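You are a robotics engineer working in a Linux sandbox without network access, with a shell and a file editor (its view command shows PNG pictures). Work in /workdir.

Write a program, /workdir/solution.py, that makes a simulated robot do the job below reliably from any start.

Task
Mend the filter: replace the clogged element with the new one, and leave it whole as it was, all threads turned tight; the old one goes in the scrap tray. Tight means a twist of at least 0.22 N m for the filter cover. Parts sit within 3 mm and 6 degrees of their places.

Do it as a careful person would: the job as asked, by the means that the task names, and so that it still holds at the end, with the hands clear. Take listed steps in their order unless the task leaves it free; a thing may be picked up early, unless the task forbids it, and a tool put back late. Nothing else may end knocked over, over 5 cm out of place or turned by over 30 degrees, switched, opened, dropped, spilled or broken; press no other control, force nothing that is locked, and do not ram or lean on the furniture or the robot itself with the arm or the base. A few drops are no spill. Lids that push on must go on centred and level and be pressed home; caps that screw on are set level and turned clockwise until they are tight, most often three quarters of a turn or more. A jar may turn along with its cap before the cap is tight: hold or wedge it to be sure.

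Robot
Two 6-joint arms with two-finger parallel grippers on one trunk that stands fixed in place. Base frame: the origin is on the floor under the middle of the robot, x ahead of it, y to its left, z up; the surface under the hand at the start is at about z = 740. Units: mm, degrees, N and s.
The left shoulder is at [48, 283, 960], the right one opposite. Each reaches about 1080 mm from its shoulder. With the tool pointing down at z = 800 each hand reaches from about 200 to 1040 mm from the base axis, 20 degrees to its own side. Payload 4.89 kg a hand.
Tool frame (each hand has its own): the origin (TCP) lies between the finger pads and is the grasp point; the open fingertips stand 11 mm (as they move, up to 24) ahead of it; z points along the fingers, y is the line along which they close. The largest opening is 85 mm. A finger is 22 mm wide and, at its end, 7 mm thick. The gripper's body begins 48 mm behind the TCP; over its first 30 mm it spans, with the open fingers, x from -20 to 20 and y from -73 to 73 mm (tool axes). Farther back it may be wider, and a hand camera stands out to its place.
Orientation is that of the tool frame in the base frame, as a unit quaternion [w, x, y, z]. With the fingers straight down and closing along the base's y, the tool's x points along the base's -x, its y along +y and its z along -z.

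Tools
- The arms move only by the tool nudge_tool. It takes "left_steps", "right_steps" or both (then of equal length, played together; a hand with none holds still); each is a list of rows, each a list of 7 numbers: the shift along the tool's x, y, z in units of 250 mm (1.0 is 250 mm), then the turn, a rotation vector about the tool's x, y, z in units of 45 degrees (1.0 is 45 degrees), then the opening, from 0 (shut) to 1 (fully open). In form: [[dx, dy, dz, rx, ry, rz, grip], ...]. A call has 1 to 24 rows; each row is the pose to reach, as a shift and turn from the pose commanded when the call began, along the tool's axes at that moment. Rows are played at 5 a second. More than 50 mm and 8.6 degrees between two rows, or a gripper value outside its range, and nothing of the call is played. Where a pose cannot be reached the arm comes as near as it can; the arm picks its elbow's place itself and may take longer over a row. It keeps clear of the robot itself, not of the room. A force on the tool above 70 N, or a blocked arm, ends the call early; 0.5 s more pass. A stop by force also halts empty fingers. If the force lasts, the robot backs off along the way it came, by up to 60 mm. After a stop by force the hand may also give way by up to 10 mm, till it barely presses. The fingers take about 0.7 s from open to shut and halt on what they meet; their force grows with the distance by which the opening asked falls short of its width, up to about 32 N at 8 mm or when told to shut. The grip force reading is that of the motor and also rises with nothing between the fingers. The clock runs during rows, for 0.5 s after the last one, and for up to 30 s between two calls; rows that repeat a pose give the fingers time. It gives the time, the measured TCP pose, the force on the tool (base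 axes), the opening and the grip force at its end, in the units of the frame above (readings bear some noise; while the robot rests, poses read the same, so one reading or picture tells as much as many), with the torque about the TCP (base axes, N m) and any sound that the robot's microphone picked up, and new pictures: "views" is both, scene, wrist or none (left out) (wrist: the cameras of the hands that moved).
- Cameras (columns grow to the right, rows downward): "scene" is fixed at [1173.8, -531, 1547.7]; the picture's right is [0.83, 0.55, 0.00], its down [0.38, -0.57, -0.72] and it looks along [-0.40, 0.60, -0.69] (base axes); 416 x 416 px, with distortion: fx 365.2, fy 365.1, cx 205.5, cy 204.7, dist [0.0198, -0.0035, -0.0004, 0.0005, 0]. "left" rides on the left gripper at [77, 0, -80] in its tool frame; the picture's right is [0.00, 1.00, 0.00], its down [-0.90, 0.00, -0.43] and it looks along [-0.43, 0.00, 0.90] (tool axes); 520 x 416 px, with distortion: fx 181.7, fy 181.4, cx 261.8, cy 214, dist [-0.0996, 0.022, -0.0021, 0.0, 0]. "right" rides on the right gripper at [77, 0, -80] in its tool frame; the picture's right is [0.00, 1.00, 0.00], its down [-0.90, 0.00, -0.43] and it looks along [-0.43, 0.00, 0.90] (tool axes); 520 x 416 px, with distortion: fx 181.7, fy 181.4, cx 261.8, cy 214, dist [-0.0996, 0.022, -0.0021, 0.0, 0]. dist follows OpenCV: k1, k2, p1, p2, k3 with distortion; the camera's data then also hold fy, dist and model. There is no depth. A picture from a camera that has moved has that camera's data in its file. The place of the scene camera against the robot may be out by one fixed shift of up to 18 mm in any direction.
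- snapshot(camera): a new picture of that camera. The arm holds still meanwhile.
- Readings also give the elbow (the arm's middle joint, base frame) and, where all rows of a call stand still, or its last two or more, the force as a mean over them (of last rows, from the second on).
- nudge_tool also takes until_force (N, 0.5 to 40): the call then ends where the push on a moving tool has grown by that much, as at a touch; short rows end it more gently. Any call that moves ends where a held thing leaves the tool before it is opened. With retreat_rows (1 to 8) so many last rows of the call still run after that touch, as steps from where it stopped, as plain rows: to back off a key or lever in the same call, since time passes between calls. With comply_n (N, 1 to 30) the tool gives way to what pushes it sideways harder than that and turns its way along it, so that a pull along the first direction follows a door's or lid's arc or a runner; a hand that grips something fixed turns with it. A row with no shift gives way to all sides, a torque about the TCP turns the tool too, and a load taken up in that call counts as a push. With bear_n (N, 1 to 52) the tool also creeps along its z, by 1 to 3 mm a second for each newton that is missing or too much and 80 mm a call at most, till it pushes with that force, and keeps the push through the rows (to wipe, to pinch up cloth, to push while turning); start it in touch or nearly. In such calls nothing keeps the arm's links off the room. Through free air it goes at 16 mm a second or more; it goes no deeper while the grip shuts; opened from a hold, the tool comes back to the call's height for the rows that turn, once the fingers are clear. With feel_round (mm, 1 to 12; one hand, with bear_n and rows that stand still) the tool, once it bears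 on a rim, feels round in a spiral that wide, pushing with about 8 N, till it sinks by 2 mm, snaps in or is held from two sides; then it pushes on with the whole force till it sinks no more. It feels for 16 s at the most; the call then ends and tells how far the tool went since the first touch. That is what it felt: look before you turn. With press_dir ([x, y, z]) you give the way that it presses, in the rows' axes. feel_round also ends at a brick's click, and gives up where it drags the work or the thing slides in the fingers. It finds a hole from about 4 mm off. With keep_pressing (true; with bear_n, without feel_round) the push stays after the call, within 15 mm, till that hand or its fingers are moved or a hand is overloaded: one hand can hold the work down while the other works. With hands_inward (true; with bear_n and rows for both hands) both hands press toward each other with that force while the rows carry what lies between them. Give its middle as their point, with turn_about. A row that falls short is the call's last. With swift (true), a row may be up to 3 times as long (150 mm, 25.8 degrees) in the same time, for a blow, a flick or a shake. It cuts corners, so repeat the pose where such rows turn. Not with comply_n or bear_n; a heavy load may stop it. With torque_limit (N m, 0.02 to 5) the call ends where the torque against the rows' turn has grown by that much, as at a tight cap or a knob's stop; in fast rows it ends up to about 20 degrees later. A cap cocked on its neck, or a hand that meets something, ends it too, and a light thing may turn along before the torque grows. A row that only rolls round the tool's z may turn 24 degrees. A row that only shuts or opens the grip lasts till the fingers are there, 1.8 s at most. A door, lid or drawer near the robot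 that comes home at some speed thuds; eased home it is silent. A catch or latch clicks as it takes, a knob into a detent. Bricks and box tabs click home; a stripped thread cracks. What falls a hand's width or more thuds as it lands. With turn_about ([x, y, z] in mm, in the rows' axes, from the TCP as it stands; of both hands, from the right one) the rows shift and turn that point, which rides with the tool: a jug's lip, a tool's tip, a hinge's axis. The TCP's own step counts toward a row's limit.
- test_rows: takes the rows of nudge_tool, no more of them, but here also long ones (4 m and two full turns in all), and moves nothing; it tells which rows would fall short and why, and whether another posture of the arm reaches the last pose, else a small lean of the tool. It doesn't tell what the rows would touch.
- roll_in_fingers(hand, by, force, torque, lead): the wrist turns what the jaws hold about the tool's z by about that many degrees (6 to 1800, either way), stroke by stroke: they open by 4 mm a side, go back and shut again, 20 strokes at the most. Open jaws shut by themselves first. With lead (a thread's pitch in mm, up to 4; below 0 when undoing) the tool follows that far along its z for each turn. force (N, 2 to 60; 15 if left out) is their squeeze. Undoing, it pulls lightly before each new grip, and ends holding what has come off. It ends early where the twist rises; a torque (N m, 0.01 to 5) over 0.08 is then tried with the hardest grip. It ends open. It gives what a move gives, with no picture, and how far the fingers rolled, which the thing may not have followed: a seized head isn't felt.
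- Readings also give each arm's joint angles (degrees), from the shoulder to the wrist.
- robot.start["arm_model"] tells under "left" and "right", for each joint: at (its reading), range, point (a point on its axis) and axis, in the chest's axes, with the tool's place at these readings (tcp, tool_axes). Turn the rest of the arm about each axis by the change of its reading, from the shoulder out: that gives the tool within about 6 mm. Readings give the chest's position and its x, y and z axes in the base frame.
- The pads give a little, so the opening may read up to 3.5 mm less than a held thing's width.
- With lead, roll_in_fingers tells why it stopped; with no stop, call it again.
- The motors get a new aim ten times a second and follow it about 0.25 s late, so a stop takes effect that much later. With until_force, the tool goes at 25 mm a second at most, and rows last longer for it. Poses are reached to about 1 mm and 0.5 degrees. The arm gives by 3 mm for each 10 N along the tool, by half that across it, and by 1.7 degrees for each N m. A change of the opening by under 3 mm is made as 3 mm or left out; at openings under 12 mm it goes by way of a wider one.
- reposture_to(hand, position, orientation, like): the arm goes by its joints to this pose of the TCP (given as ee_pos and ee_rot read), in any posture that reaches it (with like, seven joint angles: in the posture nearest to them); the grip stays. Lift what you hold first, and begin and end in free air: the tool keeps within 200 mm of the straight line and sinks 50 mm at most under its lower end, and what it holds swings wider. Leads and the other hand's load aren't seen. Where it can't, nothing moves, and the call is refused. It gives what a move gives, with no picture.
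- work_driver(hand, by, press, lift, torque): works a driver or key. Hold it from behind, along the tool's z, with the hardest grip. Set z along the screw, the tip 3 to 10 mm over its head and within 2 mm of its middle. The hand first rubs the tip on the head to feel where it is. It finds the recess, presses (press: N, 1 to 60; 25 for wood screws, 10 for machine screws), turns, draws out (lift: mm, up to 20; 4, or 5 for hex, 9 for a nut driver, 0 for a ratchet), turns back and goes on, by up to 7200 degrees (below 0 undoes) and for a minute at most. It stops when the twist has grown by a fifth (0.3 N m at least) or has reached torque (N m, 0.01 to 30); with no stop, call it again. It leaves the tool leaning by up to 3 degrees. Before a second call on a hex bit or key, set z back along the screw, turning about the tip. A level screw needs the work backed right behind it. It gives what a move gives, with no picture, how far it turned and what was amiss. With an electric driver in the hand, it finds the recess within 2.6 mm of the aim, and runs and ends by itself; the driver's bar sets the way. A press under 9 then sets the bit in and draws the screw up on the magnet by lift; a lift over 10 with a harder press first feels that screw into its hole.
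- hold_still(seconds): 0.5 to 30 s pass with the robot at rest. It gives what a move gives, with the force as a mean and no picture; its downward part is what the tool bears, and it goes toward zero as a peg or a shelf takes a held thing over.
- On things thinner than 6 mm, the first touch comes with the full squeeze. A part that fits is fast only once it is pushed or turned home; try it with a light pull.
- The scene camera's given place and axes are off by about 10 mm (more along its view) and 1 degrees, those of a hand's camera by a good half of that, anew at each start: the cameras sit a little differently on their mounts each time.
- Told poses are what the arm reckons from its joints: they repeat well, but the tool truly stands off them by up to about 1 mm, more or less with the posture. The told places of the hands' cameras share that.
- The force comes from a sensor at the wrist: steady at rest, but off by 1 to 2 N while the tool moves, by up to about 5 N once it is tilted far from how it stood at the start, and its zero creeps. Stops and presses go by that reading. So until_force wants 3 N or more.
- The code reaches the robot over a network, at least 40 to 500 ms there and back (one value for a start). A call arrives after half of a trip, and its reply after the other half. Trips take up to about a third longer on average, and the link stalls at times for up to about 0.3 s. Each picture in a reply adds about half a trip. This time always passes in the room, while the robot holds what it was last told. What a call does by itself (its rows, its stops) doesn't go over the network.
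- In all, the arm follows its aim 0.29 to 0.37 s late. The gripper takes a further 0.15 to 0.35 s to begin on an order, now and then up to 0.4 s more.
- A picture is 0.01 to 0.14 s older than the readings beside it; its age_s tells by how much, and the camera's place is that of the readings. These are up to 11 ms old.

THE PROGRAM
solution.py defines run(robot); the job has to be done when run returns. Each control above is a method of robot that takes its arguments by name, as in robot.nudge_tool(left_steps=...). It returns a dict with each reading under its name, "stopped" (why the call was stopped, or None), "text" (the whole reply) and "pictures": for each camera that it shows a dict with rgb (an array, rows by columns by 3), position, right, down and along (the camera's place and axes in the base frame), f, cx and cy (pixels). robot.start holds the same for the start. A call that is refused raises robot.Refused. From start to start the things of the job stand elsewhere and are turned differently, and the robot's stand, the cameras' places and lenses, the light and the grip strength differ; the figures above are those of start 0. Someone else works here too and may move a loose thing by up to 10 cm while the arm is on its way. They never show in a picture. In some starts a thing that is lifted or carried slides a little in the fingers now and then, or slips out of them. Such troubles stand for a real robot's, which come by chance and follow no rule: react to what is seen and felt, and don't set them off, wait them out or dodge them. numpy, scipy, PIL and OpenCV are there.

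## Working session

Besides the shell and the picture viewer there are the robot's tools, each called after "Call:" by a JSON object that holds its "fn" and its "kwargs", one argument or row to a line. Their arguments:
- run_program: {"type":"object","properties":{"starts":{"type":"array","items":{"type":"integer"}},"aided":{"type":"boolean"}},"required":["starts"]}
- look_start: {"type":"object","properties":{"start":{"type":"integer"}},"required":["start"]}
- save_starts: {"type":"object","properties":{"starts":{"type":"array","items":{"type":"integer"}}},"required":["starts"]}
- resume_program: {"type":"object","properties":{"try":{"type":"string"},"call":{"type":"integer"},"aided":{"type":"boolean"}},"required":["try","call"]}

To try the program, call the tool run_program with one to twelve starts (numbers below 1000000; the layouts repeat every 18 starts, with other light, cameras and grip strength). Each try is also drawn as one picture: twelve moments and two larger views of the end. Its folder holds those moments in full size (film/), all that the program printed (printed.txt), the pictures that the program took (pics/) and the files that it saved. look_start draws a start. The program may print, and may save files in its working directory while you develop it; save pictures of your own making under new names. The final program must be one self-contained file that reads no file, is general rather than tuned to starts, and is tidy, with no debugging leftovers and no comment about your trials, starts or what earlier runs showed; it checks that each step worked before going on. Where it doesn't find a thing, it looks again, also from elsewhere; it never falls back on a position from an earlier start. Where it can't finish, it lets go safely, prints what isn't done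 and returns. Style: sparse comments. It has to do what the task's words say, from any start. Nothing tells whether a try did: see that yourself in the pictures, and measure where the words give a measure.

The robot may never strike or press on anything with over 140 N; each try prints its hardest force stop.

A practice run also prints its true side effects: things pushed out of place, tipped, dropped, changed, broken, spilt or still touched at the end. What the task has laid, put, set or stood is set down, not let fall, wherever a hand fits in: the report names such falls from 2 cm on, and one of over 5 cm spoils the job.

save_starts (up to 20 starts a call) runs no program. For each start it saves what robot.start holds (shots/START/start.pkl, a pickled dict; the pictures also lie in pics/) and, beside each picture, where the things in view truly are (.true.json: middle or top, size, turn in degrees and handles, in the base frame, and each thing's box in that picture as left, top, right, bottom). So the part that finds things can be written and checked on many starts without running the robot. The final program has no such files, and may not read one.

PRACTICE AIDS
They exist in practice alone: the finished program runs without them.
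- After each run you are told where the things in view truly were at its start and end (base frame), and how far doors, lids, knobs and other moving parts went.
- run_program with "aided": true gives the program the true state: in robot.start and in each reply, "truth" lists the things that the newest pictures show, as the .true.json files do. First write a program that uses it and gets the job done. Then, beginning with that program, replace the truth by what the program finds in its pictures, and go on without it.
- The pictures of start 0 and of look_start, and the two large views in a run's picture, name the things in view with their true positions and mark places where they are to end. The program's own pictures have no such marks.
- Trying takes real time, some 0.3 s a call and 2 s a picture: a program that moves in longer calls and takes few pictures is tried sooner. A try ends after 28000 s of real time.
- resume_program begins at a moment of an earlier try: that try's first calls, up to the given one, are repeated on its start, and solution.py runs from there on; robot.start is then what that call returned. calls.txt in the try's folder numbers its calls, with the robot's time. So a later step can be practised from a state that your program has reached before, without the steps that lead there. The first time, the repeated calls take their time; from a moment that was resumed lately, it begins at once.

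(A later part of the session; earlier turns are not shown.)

```bash
cd /workdir; cat dev/src/00_head.py dev/src/10_parts.py dev/src/20_arm.py dev/src/30_hand.py
```

```text
"""Replace the element of the return filter: cover, valve with spring and old element out; new element, valve, spring and cover in."""
import contextlib
import itertools

import cv2
import numpy as np
from scipy.spatial.transform import Rotation

TABLE = 740.0
UP = np.array([0.0, 0.0, 1.0])
SIDES = ('left', 'right')
CAMERA = np.array([77.0, 0.0, -80.0])


class Failed(Exception):
    """The job cannot go on."""


class Bumped(Exception):
    """A move did not arrive."""


class NoWay(Bumped):
    """A move was not begun."""


class Changed(Exception):
    """Something is not where the step was planned for."""


class Dropped(Exception):
    """The held thing left the fingers."""


def wrap(deg):
    return (deg + 180.0) % 360.0 - 180.0


def heading(v):
    return np.degrees(np.arctan2(v[..., 1], v[..., 0]))


def direction(yaw, tilt=90.0):
    yaw, tilt = np.broadcast_arrays(np.radians(yaw), np.radians(tilt))
    return np.stack([np.cos(yaw) * np.sin(tilt), np.sin(yaw) * np.sin(tilt), np.cos(tilt)], -1)


def unit(v):
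    return v / np.maximum(np.linalg.norm(v, axis=-1, keepdims=True), 1e-9)


def at(xy, z):
    return np.array([xy[0], xy[1], z], float)


def tool_axes(pose):
    """A pose is (x, y, z, yaw, lean): the jaws close level, and a positive lean points the fingers away from the camera."""
    yaw, lean = pose[..., 3], pose[..., 4]
    return np.stack([direction(yaw, 270.0 - lean), direction(yaw + 90.0), direction(yaw, 180.0 - lean)], -1)


def tip_reach(width):
    return np.sqrt(57.05 ** 2 - (width / 2 - 5.0) ** 2) - 32.5


# ---------------------------------------------------------------- the things

def combined(a, b):
    return np.hypot(np.maximum(a, 0), np.maximum(b, 0)) + np.minimum(np.maximum(a, b), 0)


class Can:
    """A cylinder along z."""

    def __init__(self, radius, low, high, look, x=0.0, y=0.0):
        self.radius, self.low, self.high, self.look, self.xy = radius, low, high, look, np.array([x, y], float)
        self.corners = np.array([at(self.xy + radius * direction(a)[:2], z) for a in range(0, 360, 30)
                                 for z in np.linspace(low, high, 2 + int((high - low) / 20))])

    def gap(self, p):
        radial = np.hypot(p[..., 0] - self.xy[0], p[..., 1] - self.xy[1])
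        return combined(radial - self.radius, np.maximum(self.low - p[..., 2], p[..., 2] - self.high))

    def span(self, eye, rays):
        """Where rays enter and leave it."""
        x, y = eye[..., 0] - self.xy[0], eye[..., 1] - self.xy[1]
        a, b = rays[..., 0] ** 2 + rays[..., 1] ** 2 + 1e-12, rays[..., 0] * x + rays[..., 1] * y
        root = np.sqrt(np.maximum(b * b - a * (x * x + y * y - self.radius ** 2), 0))
        low, high = ((z - eye[..., 2]) / (rays[..., 2] + 1e-12) for z in (self.low, self.high))
        return np.maximum((-b - root) / a, np.minimum(low, high)), np.minimum((root - b) / a, np.maximum(low, high))

    def edges(self, eye):
        """Points on its outline as seen from the eye, and the way that the outline runs there."""
        turn = np.linspace(0, 360, int(np.clip(4 * self.radius, 20, 96)), endpoint=False)
        rel = eye[:2] - self.xy
        grazing = heading(rel) + np.array([-1, 1]) * np.degrees(np.arccos(min(self.radius / (np.hypot(*rel) + 1e-6), 1)))
        rises = np.arange(self.low + 2.5, self.high - 2, 2.5)
        points = [self.radius * direction(turn) + at(self.xy, z) for z in (self.low, self.high)]
        points += [self.radius * direction(a) + at(self.xy, 0) + np.outer(rises, UP) for a in grazing]
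        return np.vstack(points), np.vstack([direction(turn + 90)] * 2 + [np.tile(UP, (2 * len(rises), 1))])


class Prism:
    """A convex, anticlockwise profile in y and z, drawn out along x."""

    def __init__(self, profile, low, high, look):
        self.profile, self.low, self.high, self.look = np.array(profile, float), low, high, look
        self.sides = np.roll(self.profile, -1, 0) - self.profile
        self.corners = np.array([(x, y, z) for x in (low, high) for y, z in self.profile])
        self.normals = np.array([(0, z, -y) for y, z in unit(self.sides)] + [(-1, 0, 0), (1, 0, 0)])
        self.offsets = (self.corners @ self.normals.T).max(0)

    def gap(self, p):
        rel = p[..., None, 1:] - self.profile
        along = np.clip((rel * self.sides).sum(-1) / (self.sides ** 2).sum(-1), 0, 1)
        flat = np.linalg.norm(rel - along[..., None] * self.sides, axis=-1).min(-1)
        inside = (p @ self.normals[:-2].T < self.offsets[:-2]).all(-1)
        return combined(np.where(inside, -flat, flat), np.maximum(self.low - p[..., 0], p[..., 0] - self.high))

    def span(self, eye, rays):
        near, far = -np.inf, np.inf
        for normal, offset in zip(self.normals, self.offsets):
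            slope = rays @ normal + 1e-12
            depth = (offset - eye @ normal) / slope
            near, far = np.where(slope < 0, np.maximum(near, depth), near), np.where(slope > 0, np.minimum(far, depth), far)
        return near, far

    def edges(self, eye):
        ends = self.corners.reshape(2, -1, 3)
        points, runs = [], []
        for a, b in zip(np.vstack([*ends, ends[0]]), np.vstack([*np.roll(ends, 1, 1), ends[1]])):
            length = np.linalg.norm(b - a)
            steps = np.arange(6.0, length - 5, max(4.0, length / 50))
            points.append(a + np.outer(steps, unit(b - a)))
            runs.append(np.tile(unit(b - a), (len(steps), 1)))
        return np.vstack(points), np.vstack(runs)


def block(x, y, z, look):
    return Prism([(y[0], z[0]), (y[1], z[0]), (y[1], z[1]), (y[0], z[1])], *x, look)


def walls(x, y, top, look):
    return [block(*span, (0, top), look) for span in (((-x, x), (-y, 2 - y)), ((-x, x), (y - 2, y)), ((-x, 2 - x), (-y, y)), ((x - 2, x), (-y, y)))]


class Thing:
    """Solids in a frame of their own. The first so many have sharp outlines."""

    def __init__(self, solids, sharp=None):
        self.solids, self.sharp = solids, solids[:sharp]
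        self.corners = np.vstack([solid.corners for solid in solids])
        self.low, self.high = self.corners.min(0), self.corners.max(0)
        self.size = np.linalg.norm(self.corners, axis=1).max()

    def gap(self, points):
        gap = np.linalg.norm(np.maximum(np.maximum(self.low - points, points - self.high), 0), axis=-1)
        near = gap < 95
        gap[near] = np.min([solid.gap(points[near]) for solid in self.solids], 0)
        return gap

    def cast(self, eye, rays):
        """How far each ray goes, and the look of what it meets."""
        depth, look = np.full(rays.shape[:-1], np.inf), np.zeros(rays.shape[:-1], int)
        for solid in self.solids:
            near, far = solid.span(eye, rays)
            first = (near < far) & (far > 0) & (near < depth)
            depth[first], look[first] = near[first], LOOK[solid.look]
        return depth, look


class Part(Thing):
    """A round part of the filter, with its middle at the origin."""

    def __init__(self, solids, width, grip, depth, seat, floor, mouth, catches, rests):
        super().__init__(solids)
        self.width, self.loose = width, min(85.0, width + 18.0)    # the jaws' opening on it, and when they let it go
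        self.grip, self.depth = grip, depth    # the point of its axis that is held, and how far the fingertips pass it
        self.seat = seat      # heights over the table in the whole filter: of its middle,
        self.floor = floor    # of what the fingers must keep over,
        self.mouth = mouth    # and of what its foot must clear on the way in and out
        self.catches = catches    # how far over its place it stops on an edge if it comes in off centre
        self.rests = rests        # tilts at which it lies still
        self.half, self.radius = round(self.high[2]), self.high[0]

    def height(self, tilt):
        """Of its middle over what it rests on."""
        cos, sin = np.cos(np.radians(tilt)), np.abs(np.sin(np.radians(tilt)))
        return np.max([can.radius * sin - z * cos for can in self.solids for z in (can.low, can.high)], axis=0)


def element(pleats):
    solids = [Can(19.5, -40, -37, 'steel'), Can(18.8, -37, 37, pleats), Can(19.5, 37, 40, 'steel'), Can(8.5, -40.1, 40.1, 'hole')]
    return Part(solids, 39, 29, 11, 66, 84, 81.5, (55.5, 12), (0, 90))


PARTS = {
    'cover': Part([Can(29.5, -37, 35, 'black'), Can(27.7, 35, 37, 'black'), Can(26, -37.1, -36, 'hole')],
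                  58, 14, 14, 114, 75, 138, (4.5,), (0, 90, 180)),
    'valve': Part([Can(7.5, -13, -5, 'blue'), Can(15.5, -5, 5, 'blue'), Can(7, 5, 13, 'brass')],
                  31, 0, 9, 111, 107.5, 106, (6.5,), (0, 42, 90, 142, 180)),
    'spring': Part([Can(10.5, -11, 11, 'wire'), Can(7, -11.1, 11.1, 'any')], 21, 1, 7, 127, 118, 124, (7.5,), (0, 90)),
    'old element': element('sludge'),
    'new element': element('paper'),
}
THREAD, PITCH = 6.0, 2.0    # the cover's seat is where its thread begins
TRAY, TRAY_FLOOR = np.array([75.0, 55.0, 32.0]), 4.0
THINGS = dict(
    PARTS,
    laden=Thing(PARTS['valve'].solids + [Can(10.5, 5, 27, 'wire')]),    # the valve with the spring on it
    filter=Thing([block((-85, 85), (-60, 60), (0, 6.5), 'red')]
                 + [Can(8.9, 6.5, 8, 'steel', x, y) for x in (-72, 72) for y in (-47, 47)]
                 + [Can(7, 8, 12.3, 'steel', x, y) for x in (-72, 72) for y in (-47, 47)]
                 + [block((-50, 50), (-33, 33), (6.5, 13), 'steel'), Can(30, 13, 71, 'steel'), Can(25, 71, 81.5, 'steel'),
                    Can(21, 81, 81.6, 'any'), block((-12, 12), (25, 40), (37, 61), 'steel'),
                    block((-12, 12), (40, 48), (37, 61), 'brass'), block((-10, 10), (48, 61), (39, 59), 'red')], sharp=9),
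    tray=Thing(walls(74.8, 54.8, 32, 'metal') + walls(75, 55, 31.8, 'any') + [block((-73, 73), (-53, 53), (0, TRAY_FLOOR), 'metal')],
               sharp=4),
    leaflet=Thing([Prism([(0, 0), (193, 0), (134, 265)], -210, 210, 'print')]),
)


class Pose:
    """Where a thing is: its origin, its z axis and the heading of its x axis. May hold many at once."""

    def __init__(self, centre, axis=UP, yaw=0.0):
        self.centre, self.yaw, axis = np.array(centre, float), np.array(yaw, float), unit(np.array(axis, float))
        side = unit(np.cross(axis, direction(self.yaw)) + 1e-7 * direction(self.yaw + 90))
        self.frame = np.stack([np.cross(side, axis), side, np.broadcast_to(axis, side.shape)], -1)

    @property
    def axis(self):
        return self.frame[..., 2]

    @property
    def tilt(self):
        return np.degrees(np.arccos(np.clip(self.axis[..., 2], -1, 1)))

    def local(self, points):
        rel = points - self.centre
        return (rel[..., None, :] @ self.frame)[..., 0, :] if self.frame.ndim > 2 else rel @ self.frame

    def world(self, points):
        return points @ self.frame.T + self.centre

    def moved(self, shift, turn=(0.0, 0.0, 0.0)):
        pose = Pose(self.centre + shift, UP, self.yaw + turn[2])
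        pose.frame = cv2.Rodrigues(np.radians(turn))[0] @ self.frame
        return pose


def riding(valve):
    """The spring's pose on the valve."""
    return valve.moved((PARTS['spring'].seat - PARTS['valve'].seat) * valve.axis)


class Room(dict):
    """What is known to stand on the table: poses by name."""

    def seat(self, name, over=0.0):
        return Pose(self['filter'].centre + (PARTS[name].seat + over) * UP)

    def on_filter(self, name):
        rel = self[name].centre - self['filter'].centre
        return np.hypot(*rel[:2]) < 25 and rel[2] > 55

    def in_place(self, name):
        """Whether a part is where it has to end."""
        if name == 'old element':
            inside = self['tray'].local(self[name].centre)
            return (np.abs(inside[:2]) < TRAY[:2] - 15).all() and inside[2] < TRAY_FLOOR + PARTS[name].half + 4
        miss = self[name].centre - self.seat(name, -THREAD * (name == 'cover')).centre
        return np.hypot(*miss[:2]) < 4 and abs(miss[2]) < 2.5 and self[name].tilt < 6

    def riders(self, name):
        rides = name == 'valve' and {name, 'spring'} <= set(self) and np.linalg.norm(self['spring'].centre - riding(self[name]).centre) < 5
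        return ('spring',) if rides and self[name].tilt < 20 else ()

    def put(self, name, pose):
        self.update({rider: riding(pose) for rider in self.riders(name)}, **{name: pose})

    def forget(self, name):
        for each in (*self.riders(name), name):
            self.pop(each, None)

    def without(self, *names):
        return Room({name: pose for name, pose in self.items() if name not in names})

    def ground(self, points):
        """Height of what lies under each point."""
        tops = np.column_stack([points[:, :2], np.full(len(points), TABLE + 400)])
        drops = [THINGS[name].cast(pose.local(tops), np.tile(-pose.frame[2], (len(tops), 1)))[0] for name, pose in self.items()
                 if name != 'leaflet']
        return TABLE + 400 - np.min(drops + [np.full(len(tops), 400.0)], 0)

    def gap(self, points, skip=()):
        """Distance from points to the nearest thing, the table itself aside."""
        gaps = [THINGS[name].gap(pose.local(points)) - 4 * (name == 'leaflet') for name, pose in self.items() if name not in skip]
        return np.min(gaps + [np.full(points.shape[:-1], 999.0)], 0)

    def beyond_leaflet(self, points):
        return self['leaflet'].local(points)[..., 1] if 'leaflet' in self else np.zeros(points.shape[:-1])


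# ---------------------------------------------------------------- reach and clearance

class Arm:
    """Closed-form kinematics of one arm, elbow up."""

    def __init__(self, start, side):
        model = start['arm_model'][side]
        point = np.array(model['point']) + start['chest position']
        across = np.array(model['axis'][1])
        self.base, self.range = point[0], np.array(model['range'])[[0, 1, 3, 4, 5, 6]]
        self.sign = 1.0 if side == 'right' else -1.0
        span = lambda i, j: np.linalg.norm(np.cross(point[j] - point[i], across))
        offset = lambda i: abs((point[i] - point[0]) @ across)
        self.upper, self.fore = span(1, 3), span(3, 4)
        self.shifts = offset(1), offset(4), offset(5)
        tcp = np.array(model['tcp']) + start['chest position']
        self.wrist = (tcp - point[5]) @ np.array(model['axis'][5]) * -self.sign
        self.tool = abs((tcp - point[5]) @ np.array(model['axis'][6]))

    def solve(self, poses):
        """Joint angles, whether they are within reach, and the arm's corner points."""
        axes = tool_axes(poses)
        x, z = axes[..., 0], axes[..., 2]
        last = poses[:, :3] - self.tool * z
        rel = last - self.base
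        swing = heading(rel) - self.sign * np.degrees(np.arcsin(np.clip(self.shifts[2] / np.hypot(rel[:, 0], rel[:, 1]), 0, 1)))
        out, inward = direction(swing), direction(swing + 90.0 * self.sign)
        link = unit(np.cross(z, inward)) * self.sign
        middle = last - self.wrist * link
        r, h = ((middle - self.base) * out).sum(1), middle[:, 2] - self.base[2]
        cosine = (r * r + h * h - self.upper ** 2 - self.fore ** 2) / (2 * self.upper * self.fore)
        bend = np.arccos(np.clip(cosine, -1, 1))
        lift = np.degrees(np.arctan2(r, h) - np.arctan2(self.fore * np.sin(bend), self.upper + self.fore * np.cos(bend)))
        pitch = np.degrees(np.arctan2((link * out).sum(1), link[:, 2]))
        tilt = np.degrees(np.arccos(np.clip((z * inward).sum(1), -1, 1)))
        roll = np.degrees(np.arctan2((np.cross(x, link) * z).sum(1), -(x * link).sum(1))) * self.sign
        joints = np.stack([swing * self.sign, lift, np.degrees(bend), lift + np.degrees(bend) - pitch + 90.0, tilt, roll], 1)
        ok = ((joints > self.range[:, 0] + 4) & (joints < self.range[:, 1] - 4)).all(1)
        ok &= (joints[:, 2] > 14) & (np.abs(tilt - 90) < 65) & (r > 200)
        elbow = self.base + self.upper * direction(swing, lift)
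        corners = [self.base + self.shifts[0] * inward, elbow + self.shifts[0] * inward, elbow + self.shifts[1] * inward,
                   middle - (self.shifts[2] - self.shifts[1]) * inward, middle, last, poses[:, :3] - 110.0 * z]
        return joints, ok, corners

    @staticmethod
    def balls(corners):
        points, radii = [], []
        for a, b, count, radius in zip(corners, corners[1:], (12, 4, 16, 5, 4, 5), (54, 60, 41, 44, 44, 42)):
            points.append(a[:, None] + np.linspace(0, 1, count)[:, None] * (b - a)[:, None])
            radii += [radius] * count
        return np.concatenate(points, 1), np.array(radii, float)


def gripper_balls(width):
    tip, balls = tip_reach(width), []
    for side in (-1, 1):
        balls += [(x, side * (width / 2 + 3.5), tip - 3.5 - back, 3.5) for x in (-7.5, 0, 7.5) for back in (0, 10, 20, 30)]
        balls += [(0, side * (width / 2 + 13), tip - 46, 13), (0, side * max(45, width / 2 + 13), -64, 19), (0, side * 22, -72, 22)]
    balls += [(0, 0, -72, 22), (82, 0, -91, 27), (50, 0, -110, 18)]
    balls = np.array(balls, float)
    return balls[:, :3], balls[:, 3]


def clearance(arm, room, poses, width, load=(), skip=()):
    """For each pose: the room left round the arm and camera, and round the fingers and their load. Negative if out of reach."""
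    poses = np.atleast_2d(poses)
    _, ok, corners = arm.solve(poses)
    arm_room, hand_room = np.full(len(poses), -99.0), np.full(len(poses), -99.0)
    if not ok.any():
        return arm_room, hand_room
    links, link_radii = arm.balls([c[ok] for c in corners])
    gaps = np.minimum(room.gap(links), links[..., 2] - TABLE)
    # Behind the leaflet's foot stand things that are not looked at: the links keep over them.
    behind = room.beyond_leaflet(links) > -20
    gaps = (np.where(behind, np.minimum(gaps, links[..., 2] - TABLE - 112), gaps) - link_radii).min(1)
    points, radii = gripper_balls(width)
    count = len(points)
    for name, pose in load:
        skin = pose.world(PARTS[name].corners)
        points, radii = np.vstack([points, skin]), np.concatenate([radii, np.zeros(len(skin))])
    world = np.einsum('nij,kj->nki', tool_axes(poses[ok]), points) + poses[ok, None, :3]
    near = room.gap(world, skip) - radii
    bulky = np.flatnonzero(radii[:count] > 15)
    arm_room[ok] = np.minimum(gaps, np.minimum(near[:, bulky], world[:, bulky, 2] - TABLE - radii[bulky]).min(1) + 3)
    hand_room[ok] = near.min(1)
    return arm_room, hand_room


def densify(corners, step, turn=8.0):
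    poses = [corners[0]]
    for a, b in zip(corners, corners[1:]):
        count = int(np.ceil(max(np.linalg.norm((b - a)[:3]) / step, np.linalg.norm((b - a)[3:]) / turn, 1e-6)))
        poses += list(a + (b - a) * np.linspace(0, 1, count + 1)[1:, None])
    return np.array(poses)


def raised(pose, by):
    return pose + np.array([0, 0, by, 0, 0])


def route(arm, room, start, goal, width, load=()):
    """Corners of a short way with room to spare, or None."""
    def length(way):
        steps = np.diff(way, axis=0)
        return np.linalg.norm(steps[:, :3], axis=1).sum() + 0.5 * np.abs(steps[:, 3:]).sum() + 20 * len(way)

    low = max(start[2], goal[2])
    ways = [[start, goal]]
    for height in [low] + list(np.arange(low + 15, 1130, 20)):
        over_start, over_goal = raised(start, height - start[2]), raised(goal, height - goal[2])
        ways += [[start, over_start, goal], [start, over_goal, goal], [start, over_start, over_goal, goal]]
    rng = np.random.default_rng(0)
    for _ in range(500):
        vias = [start + (goal - start) * share + rng.normal(size=5) * [70, 70, 50, 10, 0] * rng.uniform(0.3, 1.6)
                for share in np.sort(rng.uniform(-0.1, 1.1, rng.integers(1, 3)))]
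        for via in vias:
            via[2] = max(via[2], min(start[2], goal[2])) + rng.uniform(0, 60)
            via[4] *= rng.integers(0, 2)
        ways.append([start, *vias, goal])
    ends = np.array(clearance(arm, room, np.array([start, goal]), width, load))
    ways = sorted((np.array(way) for way in ways), key=length)
    for margins in ((22, 14), (10, 6)):
        for way in ways:
            poses = densify(way, 12.0, 6.0)
            joints, ok, _ = arm.solve(poses)
            if not ok[1:].all() or np.abs(np.diff(joints, axis=0)).max() > 40:
                continue
            # Near a tight end the margin only has to grow from what it is there.
            rel = poses[:, None, :3] - [start[:3], goal[:3]]
            away = np.maximum(np.hypot(rel[..., 0], rel[..., 1]), np.abs(rel[..., 2]) - 45)
            need = np.minimum(np.array(margins)[:, None], (ends[:, None, :] - 0.5 + 0.15 * away).min(2))
            if (np.array(clearance(arm, room, poses, width, load)) >= need)[:, 1:].all():
                return way
    return None


# ---------------------------------------------------------------- moving a hand

class Hand:
    def __init__(self, job, side):
        self.job, self.side = job, side
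        self.arm = Arm(job.robot.start, side)
        self.opening = 85.0
        self.load = []              # names of what it holds, with their poses in the hand
        self.mount = np.zeros(6)    # its camera's shift and turn from where it is told to be
        self.seen = None            # the held part's pose in the hand as its outline last told
        self.middles = []           # where held parts were seen along the line of the jaws
        self.home = np.array([470.0, -470.0 * self.arm.sign, 1120.0, 0.0, 0.0])

    def read(self, key):
        return np.array(self.job.reply[self.side + '_' + key], float)

    @property
    def axes(self):
        return Rotation.from_quat(np.roll(self.read('ee_rot'), -1)).as_matrix()

    @property
    def pose(self):
        axes, joints = self.axes, self.read('joint angles')
        yaw, about = heading(axes[:, 1]) - 90.0, self.arm.sign * (joints[0] - joints[6])
        lean = np.degrees(np.arctan2(axes[:, 2] @ direction(yaw), -axes[2, 2]))
        return np.array([*self.read('ee_pos'), about + wrap(yaw - about), lean])

    @property
    def tool(self):
        return Pose(self.read('ee_pos'), self.axes[:, 2], heading(self.axes[:, 0]))

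    @property
    def width(self):
        return float(self.read('width'))

    def facing(self, point):
        """The yaw that puts the wrist's roll in the middle of its range."""
        rel = np.asarray(point)[..., :2] - self.arm.base[:2]
        return heading(rel) - self.arm.sign * np.degrees(np.arcsin(np.minimum(self.arm.shifts[2] / np.linalg.norm(rel, axis=-1), 1)))

    def play(self, rows, **options):
        """Rows of (shift in mm, turn in degrees). Tells whether a touch or a twist ended them."""
        steps = [[float(v) for v in (*np.divide(row[:3], 250), *np.divide(row[3:], 45), self.opening / 85)] for row in rows]
        try:
            self.job.reply = self.job.robot.nudge_tool(**{self.side + '_steps': steps}, **options)
        except self.job.robot.Refused as error:
            raise Failed(f'a move was refused ({error})')
        stop = self.job.reply['stopped'] or ''
        if self.load and ('left the tool' in stop or self.opening == 0 and self.width < PARTS[self.load[0][0]].width - 6):
            raise Dropped()
        if stop and 'asked' not in stop and 'left the tool' not in stop:
            raise Bumped(stop)
        return bool(stop)

    def follow(self, corners, step=40.0, **options):
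        poses, last = [], self.pose
        for corner in corners:
            poses += [last] * bool(poses) + list(densify([last, corner], step)[1:])
            last = corner
        while poses:
            batch, poses = np.array(poses[:21]), poses[21:]
            axes = self.axes
            turns = Rotation.from_matrix(axes.T @ tool_axes(batch)).as_rotvec(degrees=True)
            if self.play(np.hstack([(batch[:, :3] - self.read('ee_pos')) @ axes, turns]), **options):
                return True
        return False

    def settle(self, pose):
        for _ in range(3):
            miss = np.abs(self.pose - pose)
            if np.hypot(*miss[:2]) < 0.4 and miss[2] < 0.7 and miss[3:].max() < 0.4:
                return
            self.follow([pose])

    def go(self, goal):
        """To a pose, round whatever is in the way."""
        way = route(self.arm, self.job.room, self.pose, goal, self.width if self.load else self.opening, self.load)
        if way is None:
            raise NoWay(f'no free way for the {self.side} hand')
        self.follow(way[1:], 22.0 if self.load else 40.0)
        if np.abs(self.pose - goal).max() > 5:
            raise Bumped(f'the {self.side} hand fell short')

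    def rise(self, by):
        self.follow([raised(np.append(self.pose[:4], round(self.pose[4])), by)], 15.0)

    def grip(self, opening):
        self.opening = opening
        if opening > 0:
            self.load = []
        self.play([np.zeros(6)])
        for _ in range(3):
            if (self.width > opening - 4) if opening else self.read('grasp_force') > 12:
                break
            self.play([np.zeros(6)] * 2)

    def roll(self, angle, advance=0.0, step=8.0, **options):
        count = int(np.ceil(abs(angle) / step))
        return self.play(np.linspace(0, 1, count + 1)[1:, None] * [0, 0, advance, 0, 0, angle], **options)

    def feel(self):
        """Force and torque, averaged at rest."""
        self.job.reply = self.job.robot.hold_still(seconds=0.5)
        return self.read('mean force'), self.read('ft_torque')

    def sink(self, depth):
        """Creep down step by step. Tells whether nothing was felt in the way."""
        rest, end = self.feel()[0][2], self.pose[2] - depth
        for _ in range(int(2 * depth)):
            self.play([[*(-0.7 * self.axes[2]), 0, 0, 0]] * 3)
            if self.read('mean force')[2] - rest > 1.3:
                return False
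            if self.pose[2] < end:
                break
        return True

    def in_hand(self, pose):
        return Pose(self.tool.local(pose.centre), pose.axis @ self.axes)

    def in_room(self, pose):
        return Pose(self.tool.world(pose.centre), self.axes @ pose.axis)

    def hold(self, name, pose, riders):
        self.load = [(name, pose)] + [(rider, riding(pose)) for rider in riders]
```

```bash
cd /workdir; cat dev/src/40_plan.py dev/src/45_view.py
```

```text
# ---------------------------------------------------------------- choosing grips

LEANS = np.array([0, 10, -10, 20, -20, 30, -30, 35, -40, -50, -55, -60], float)
ROLLS = np.arange(-165.0, 166.0, 15.0)


class Goals:
    """Where a part may be set down: rows of (x, y, cost), on a ground, at a tilt, and perhaps with its axis heading one way."""

    def __init__(self, spots, ground=TABLE, tilt=0.0, headings=None, floor=None, lift=16.0):
        self.spots, self.ground, self.tilt, self.headings = np.reshape(spots, (-1, 3)), ground, tilt, headings
        self.floor, self.lift = ground + 2 if floor is None else floor, lift


class Move:
    """How a hand takes a part and where it sets it down. It hovers and lifts by so much over the pick."""

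    def __init__(self, cost, hand, held, opening, pick, hover, lift, goals, spot, place):
        self.cost, self.hand, self.held, self.opening = cost, hand, held, opening
        self.pick, self.hover, self.lift = pick, hover, lift
        self.goals, self.spot, self.place = goals, spot, place


def holding(held, centres, yaws, lean):
    """Poses of the hand that put the middle of a held part at these centres."""
    poses = np.column_stack([centres, yaws, np.full(len(yaws), lean)])
    poses[:, :3] -= tool_axes(poses) @ held.centre
    return poses


def grasp(part, tilt, lean, ends):
    """The part as it lies in the hand. Its tilt counts toward the hand's yaw; ends are (room under its middle, tilt, lean)."""
    angle = np.radians(-tilt - lean)
    axis, along = np.array([np.sin(angle), 0.0, -np.cos(angle)]), part.grip * np.cos(angle)
    depth = min([part.depth] + [(under + along * np.cos(np.radians(t)) - 11 * abs(np.sin(np.radians(l)))) / np.cos(np.radians(l))
                                for under, t, l in ends])
    return Pose((tip_reach(part.width) - depth) * UP - along * axis, axis) if depth > -1.5 else None


def comfort(hand, room, poses, height, width, load=(), skip=()):
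    """Cost of the upright stretch over each pose: infinite where something is in the way."""
    rooms = np.full((2, len(poses)), 1e3)
    for share in (0.0, 1.0, 0.5):
        alive = (rooms[0] > 6) & (rooms[1] > 0.7)
        if alive.any():
            rooms[:, alive] = np.minimum(rooms[:, alive], clearance(hand.arm, room, raised(poses[alive], share * height), width, load, skip))
    cost = 4 * np.maximum(0, 30 - rooms[0]) + 4 * np.maximum(0, 14 - rooms[1]) + 0.15 * np.abs(poses[:, 3] - hand.facing(poses))
    return np.where((rooms[0] > 6) & (rooms[1] > 0.7), cost, np.inf)


def placings(hand, room, name, held, goals, lean, skip, flip=False):
    """Spots among the goals, poses of the hand that set the held part there, and their costs."""
    part, spots = PARTS[name], goals.spots
    if goals.headings is None:
        spots = np.repeat(spots, len(ROLLS[1::2]), 0)
        yaws = hand.facing(spots) + np.tile(ROLLS[1::2], len(goals.spots))
    else:
        yaws = hand.facing(spots) + wrap(goals.headings + 180 * flip - hand.facing(spots))
    places = holding(held, np.column_stack([spots[:, :2], np.full(len(spots), goals.ground + part.height(goals.tilt))]), yaws, lean)
    return spots, places, spots[:, 2] + comfort(hand, room, raised(places, 1.5), max(goals.lift, 45.0), part.loose, [(name, held)], skip)


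def plan_move(room, name, pose, goals, hands, leans=LEANS, seated=False, riders=()):
    """The easiest way for one hand to take a part and set it on one of the goals, or None."""
    part, best = PARTS[name], None
    plumb = min(pose.tilt, 180 - pose.tilt) < 4
    skip = (name, *riders)
    stack = skip + ('filter', *(n for n in PARTS if n in room and room.on_filter(n)))
    under = pose.centre[2] - TABLE - part.floor if seated else part.height(pose.tilt) - 2
    top = pose.centre[2] + part.height(180 - pose.tilt) + 14 * len(riders)
    lift = max(TABLE + part.mouth + 5 - pose.centre[2] + part.height(pose.tilt) if seated else 0.0, 10.0)
    end_under = goals.ground + part.height(goals.tilt) - goals.floor
    for lean, hand, sign in itertools.product(leans, hands, (1,) if pose.tilt < 4 else (1, -1)):
        tilt = sign * (180.0 * round(pose.tilt / 180) if plumb else pose.tilt)
        for end_tilt in {goals.tilt, -goals.tilt}:
            end_lean = lean + tilt - end_tilt
            cost = 1.5 * (abs(lean) + abs(end_lean)) + 2 * (max(0, lean - 25) + max(0, end_lean - 25)) + 15 * hands.index(hand)
            if not LEANS.min() - 3 <= end_lean <= LEANS.max() + 3 or best and cost > best.cost:
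                continue
            held = grasp(part, tilt, lean, [(under, tilt, lean), (end_under, end_tilt, end_lean)])
            if held is None:
                continue
            ahead = hand.facing(pose.centre)
            yaws = ahead + ROLLS if plumb else np.array([ahead + wrap(heading(sign * pose.axis) - ahead)])
            picks = holding(held, np.tile(pose.centre, (len(yaws), 1)), yaws, lean)
            lowest = picks[0, 2] - tip_reach(part.width) * np.cos(np.radians(lean)) - 11 * abs(np.sin(np.radians(lean)))
            hover = max(top + 14 - lowest, lift)
            for opening in (min(85.0, part.width + 26.0), part.width + 12.0):
                pick_cost = comfort(hand, room, picks, hover, opening, skip=stack if seated else skip) + 30 * (opening < part.width + 20)
                if np.isfinite(pick_cost).any():
                    break
            else:
                continue
            spots, places, place_cost = placings(hand, room, name, held, goals, end_lean, stack if goals.ground > TABLE + 20 else skip,
                                                 end_tilt < 0)
            total = cost + pick_cost[:, None] + place_cost + 0.2 * np.abs(picks[:, None, 3] - places[:, 3])
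            i, j = np.unravel_index(np.argmin(total), total.shape)
            if np.isfinite(total[i, j]) and (best is None or total[i, j] < best.cost):
                best = Move(total[i, j], hand, held, opening, picks[i], hover, lift, goals, spots[j], places[j])
    return best


def vantages(hand, room, point, distance, count, skip=(), lowest=TABLE):
    """The cost of so many free poses, turned well apart, that have a point in sight about this far ahead, and the poses."""
    back, lean, roll = np.array(list(itertools.product((0, 25, 60, 110, 180), (0, 15, -15, 30, -30, -45), ROLLS[1::2])), float).T
    poses = np.column_stack([np.tile(point, (len(roll), 1)), hand.facing(point) + roll, lean])
    axes = tool_axes(poses)
    poses[:, :3] -= axes[..., 2] * (distance + back[:, None])
    sight = point + np.linspace(0.1, 1, 30)[:, None] * (poses[:, :3] + axes @ CAMERA - point)[:, None]
    costs = back + 2 * np.abs(lean) + 0.1 * np.abs(roll) + 300 * (room.gap(sight, skip).min(1) < 0)
    costs[(np.min(clearance(hand.arm, room, poses, hand.opening), 0) < 15) | (poses[:, 2] < lowest)] = np.inf
    total, chosen = 0.0, []
    for _ in range(count):
        best = np.argmin(costs)
        total += min(costs[best], 1e4)
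        if np.isfinite(costs[best]):
            chosen.append(poses[best])
        costs += 300 * np.maximum(0, 1 - np.abs(wrap(roll - roll[best])) / 110)
        costs[best] = np.inf
    return total, chosen


# ---------------------------------------------------------------- pictures

# How each material looks beside the table's wood: redness, blueness and log brightness, then their spreads.
LOOKS = {
    'wood': ((0.02, -0.02, -0.2), (0.05, 0.07, 0.5)),
    'red': ((1.1, 0.07, -0.4), (0.3, 0.1, 0.45)),
    'blue': ((-0.36, 1.0, -0.1), (0.1, 0.25, 0.5)),
    'brass': ((0.1, -0.25, -0.2), (0.2, 0.2, 0.5)),
    'steel': ((-0.14, 0.29, 0.15), (0.08, 0.08, 0.45)),
    'metal': ((-0.18, 0.26, -0.15), (0.08, 0.11, 0.35)),
    'black': ((-0.12, 0.27, -0.65), (0.08, 0.1, 0.45)),
    'paper': ((0.03, -0.47, -0.65), (0.1, 0.14, 0.5)),
    'sludge': ((0.09, -0.05, -1.95), (0.11, 0.13, 0.4)),
    'hole': ((0.0, -0.05, -1.8), (0.15, 0.3, 0.55)),
    'wire': ((-0.12, 0.24, -0.25), (0.07, 0.1, 0.55)),
    'print': ((-0.14, 0.27, 0.65), (0.06, 0.06, 0.3)),
    'any': ((0.0, 0.1, -0.3), (0.4, 0.4, 1.0)),
}
LOOK = {name: index for index, name in enumerate(LOOKS)}


def gripper_shape(width):
    tip, half = tip_reach(width), width / 2
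    solids = [block((-38, 38), (-42, 42), (-150, -62), 'any')]
    for side in (1, -1):
        for profile, thick in (([(half - 0.5, tip - 42), (half + 15, tip - 42), (half + 9, tip + 1.5), (half - 0.5, tip + 1.5)], 12.5),
                               ([(5, -75), (76, -75), (76, -55), (half + 26, tip - 34), (half - 3, tip - 34)], 20)):
            solids.append(Prism((np.array(profile) * [side, 1])[::side], -thick, thick, 'any'))
    return Thing(solids)


class Top:
    """The table's top as a grid of 10 mm cells: where wood was seen, and how far in from its rim each cell is."""

    def __init__(self):
        self.cells = np.stack(np.meshgrid(np.arange(100.0, 1500, 10), np.arange(-1000.0, 1000, 10), TABLE, indexing='ij'), -1)[:, :, 0]
        self.wood = np.zeros(self.cells.shape[:2], np.uint8)
        self.inward = np.full(self.wood.shape, 1e3)

    def see(self, view):
        pixels = view.pixels(self.cells)
        wood = view.inside(pixels) & (sample(view.wood.astype(np.float32), pixels) > 0.5)
        self.wood |= cv2.medianBlur(wood.astype(np.uint8), 3)
        broad = cv2.morphologyEx(self.wood, cv2.MORPH_OPEN, np.ones((9, 9)))
        pieces = cv2.findContours(broad, cv2.RETR_EXTERNAL, cv2.CHAIN_APPROX_SIMPLE)[0]
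        if pieces:
            hull = cv2.fillConvexPoly(np.zeros_like(self.wood), cv2.convexHull(max(pieces, key=cv2.contourArea)), 1)
            self.inward = 10 * cv2.distanceTransform(hull, cv2.DIST_L2, 3)

    def cell(self, points):
        index = np.clip(np.round((points[..., :2] - self.cells[0, 0, :2]) / 10), 0, np.array(self.wood.shape) - 1).astype(int)
        return index[..., 0], index[..., 1]

    def holds(self, points, margin=0.0):
        return self.inward[self.cell(points)] > margin

    def bare(self, points):
        return (cv2.blur(self.wood.astype(np.float32), (7, 7))[self.cell(points)] > 0.85) & self.holds(points, 120)


class View:
    """A picture with its camera. The mount is the camera's shift and turn from where it is told to be."""

    def __init__(self, picture, mount, top, tool=None, width=85.0):
        self.picture, self.mount, self.top, self.tool, self.gripper = picture, mount, top, tool, gripper_shape(width)
        self.told = np.column_stack([picture[key] for key in ('right', 'down', 'along')])
        self.focal, self.middle = np.array([picture['f'], picture.get('fy', picture['f'])]), np.array([picture['cx'], picture['cy']])
        self.dist = np.array(picture.get('dist', np.zeros(5)), float)
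        rgb = np.asarray(picture['rgb'], np.float32)
        self.shape = np.array(rgb.shape[1::-1])
        self.beside_wood = rgb / self.wood_colour(rgb)
        soft = cv2.GaussianBlur(self.beside_wood, (0, 0), 0.9)
        level = soft.mean(2) + 0.06
        tints = (soft[..., ::2] - soft[..., 1:2]) / level[..., None]
        self.wood = (np.abs(tints).max(2) < 0.11) & (level > 0.42)
        wood = self.wood.astype(np.float32)
        light = (cv2.GaussianBlur(level * wood, (0, 0), 22) + 0.05) / (cv2.GaussianBlur(wood, (0, 0), 22) + 0.05)
        self.tones = np.dstack([tints, np.log(level / light)])

    def wood_colour(self, rgb):
        """The commonest of the browner colours where the view meets the middle of the table."""
        pixels = pixel_grid(self, (0, 0), self.shape * [1, 0.65], 3).reshape(-1, 2)
        rays = self.rays(pixels)
        places = self.eye + rays * (TABLE - self.eye[2]) / np.minimum(rays[:, 2:], -1e-3)
        middle = (np.abs(places[:, :2] - [780, 0]) < [350, 480]).all(1)
        colours = cv2.blur(rgb, (3, 3))[pixels[:, 1], pixels[:, 0]][middle | (middle.sum() < 1500)] + 1
        colours = colours[(colours[:, 0] < 2 * colours[:, 1]) & (colours[:, 1] > 0.5 * np.median(colours[:, 1]))]
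        blue = colours[:, 2] / colours[:, 1]
        colours = colours[np.abs(blue - np.percentile(blue, 20)) < 0.06]
        return (np.median(colours / colours[:, 1:2], 0) * np.median(colours[:, 1])).astype(np.float32)

    @property
    def eye(self):
        return self.picture['position'] + self.told @ self.mount[:3]

    @property
    def axes(self):
        return self.told @ cv2.Rodrigues(np.radians(self.mount[3:]))[0]

    def pixels(self, points):
        seen = (points - self.eye) @ self.axes
        flat = np.clip(seen[..., :2] / np.maximum(seen[..., 2:], 1e-3), -3, 3)
        k1, k2, p1, p2, k3 = self.dist
        r2 = (flat * flat).sum(-1, keepdims=True)
        bent = flat * (1 + r2 * (k1 + r2 * (k2 + r2 * k3)) + 2 * (flat @ [p2, p1])[..., None]) + r2 * [p2, p1]
        return bent * self.focal + self.middle

    def rays(self, pixels):
        lens = np.array([[self.focal[0], 0, self.middle[0]], [0, self.focal[1], self.middle[1]], [0, 0, 1]])
        flat = cv2.undistortPointsIter(np.reshape(pixels, (-1, 1, 2)).astype(float), lens, self.dist, None, None, (1, 20, 0))[:, 0]
        return unit(np.column_stack([flat, np.ones(len(flat))]) @ self.axes.T)

    def inside(self, pixels, margin=0):
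        return ((pixels >= margin) & (pixels <= self.shape - 1 - margin)).all(-1)

    def behind(self, room, rays):
        """Depth and look of what the rays meet among the table, the known things and the gripper."""
        depth = (TABLE - self.eye[2]) / np.minimum(rays[:, 2], -1e-3)
        look = np.where(self.top.holds(self.eye + rays * depth[:, None], 55), LOOK['wood'], LOOK['any'])
        shapes = [(THINGS[name], pose) for name, pose in room.items()] + [(self.gripper, self.tool)] * (self.tool is not None)
        for thing, pose in shapes:
            close = np.flatnonzero(np.linalg.norm(np.cross(rays, pose.centre - self.eye), axis=1) < thing.size)
            if len(close):
                near, its = thing.cast(pose.local(self.eye), rays[close] @ pose.frame)
                first = near < depth[close]
                depth[close[first]], look[close[first]] = near[first], its[first]
        return depth, look

    def gains(self, pixels, known):
        """For each pixel and look, from -1 to 1: how much better that look explains it than the known one."""
        means, spreads = np.array(list(LOOKS.values())).transpose(1, 0, 2)
        tones = self.tones[pixels[:, 1], pixels[:, 0], None]
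        fits = np.maximum(-0.5 * (((tones - means) / spreads) ** 2).sum(2) - np.log(spreads).sum(1), -1.0)
        # Nothing counts in favour off the table, nor in front of the leaflet with its pictures of the parts.
        gains = np.where(known[:, None] >= LOOK['print'], np.minimum(fits - fits.max(1, keepdims=True) + 2, 0),
                         fits - fits[np.arange(len(known)), known, None])
        return np.clip(gains / 3, -1, 1) * (np.arange(len(LOOKS)) != LOOK['any'])


def pixel_grid(view, low, high, step):
    low, high = np.maximum(low, 0), np.minimum(high, view.shape - 1)
    return np.stack(np.meshgrid(*(np.arange(a, b, step) for a, b in zip(low, high))), -1).round().astype(int)


def sample(image, pixels):
    grid = np.asarray(pixels, np.float32)
    return cv2.remap(image, grid[..., 0], grid[..., 1], cv2.INTER_LINEAR, borderMode=cv2.BORDER_REPLICATE)


def outline(view, room, name, reach):
    """Seen points of a thing's outline in its own frame, their normals in the picture, and where along these an edge lies."""
    pose = room[name]
    points, runs = (np.vstack(both) for both in zip(*(solid.edges(pose.local(view.eye)) for solid in THINGS[name].sharp)))
    world = pose.world(points)
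    pixels = view.pixels(world)
    normals = unit((view.pixels(pose.world(points + 0.1 * runs)) - pixels)[:, ::-1] * [1, -1])
    distance = np.linalg.norm(world - view.eye, axis=1)
    seen = view.inside(pixels, reach + 2) & (view.behind(room, unit(world - view.eye))[0] > distance - 0.3)
    if seen.sum() < 6:
        return np.zeros((0, 3)), np.zeros((0, 2)), np.zeros(0)
    points, pixels, normals, distance = points[seen], pixels[seen], normals[seen], distance[seen]
    # An edge is of use where the model has different looks on its two sides, and the fingers are on neither.
    (near_a, look_a), (near_b, look_b) = (view.behind(room, view.rays(pixels + side * normals)) for side in (-0.15, 0.15))
    useful = (look_a != look_b) & (look_a != LOOK['any']) & (look_b != LOOK['any'])
    steps = np.arange(-reach - 1, reach + 1.1, 0.25)
    lines = pixels[:, None] + steps[:, None] * normals[:, None]
    soft = cv2.GaussianBlur(view.beside_wood, (0, 0), 0.6)
    colours = np.mean([sample(soft, lines + side * normals[:, None, ::-1] * [1, -1]) for side in (-1, 0, 1)], 0)
    change = colours[:, 4:] - colours[:, :-4]
    change = np.linalg.norm(change - 0.7 * change.mean(2, keepdims=True), axis=2)
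    steps = steps[2:-2]
    peaks = (change[:, 1:-1] >= change[:, :-2]) & (change[:, 1:-1] > change[:, 2:])
    best = 1 + np.argmax(peaks * change[:, 1:-1] * np.exp(-0.5 * (steps[1:-1] / (0.7 * reach)) ** 2), 1)
    a, b, c = (change[np.arange(len(best)), best + k] for k in (-1, 0, 1))
    found = steps[best] + 0.25 * np.clip(0.5 * (a - c) / np.minimum(a - 2 * b + c, -1e-9), -1, 1)
    useful &= (b >= a) & (b >= c) & (b > 0.025)
    return points[useful], normals[useful], ((pixels * normals).sum(1) + found)[useful]


def fit_edges(views, room, names, apply, spreads, reaches=(5, 3, 2, 1.5)):
    """Find the values with which apply lays the things' outlines on the edges in the views. Gives them and the edges' misses."""
    values, spreads = np.zeros(len(spreads)), np.array(spreads, float)
    for reach in reaches:
        apply(values)
        found = [(view, name, *outline(view, room, name, reach)) for view in views for name in names]

        def misses(trial):
            apply(trial)
            return np.concatenate([(view.pixels(room[name].world(points)) * normals).sum(1) - edge
                                   for view, name, points, normals, edge in found])

        for _ in range(4):
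            now = misses(values)
            slopes = np.column_stack([(misses(values + 1e-2 * step) - now) / 1e-2 for step in np.eye(len(values))])
            weighted = slopes.T / (1 + (now / (0.25 * reach)) ** 2)
            values = values - np.linalg.solve(weighted @ slopes + np.diag(4 / spreads ** 2), weighted @ now + 4 * values / spreads ** 2)
    return values, misses(values)
```

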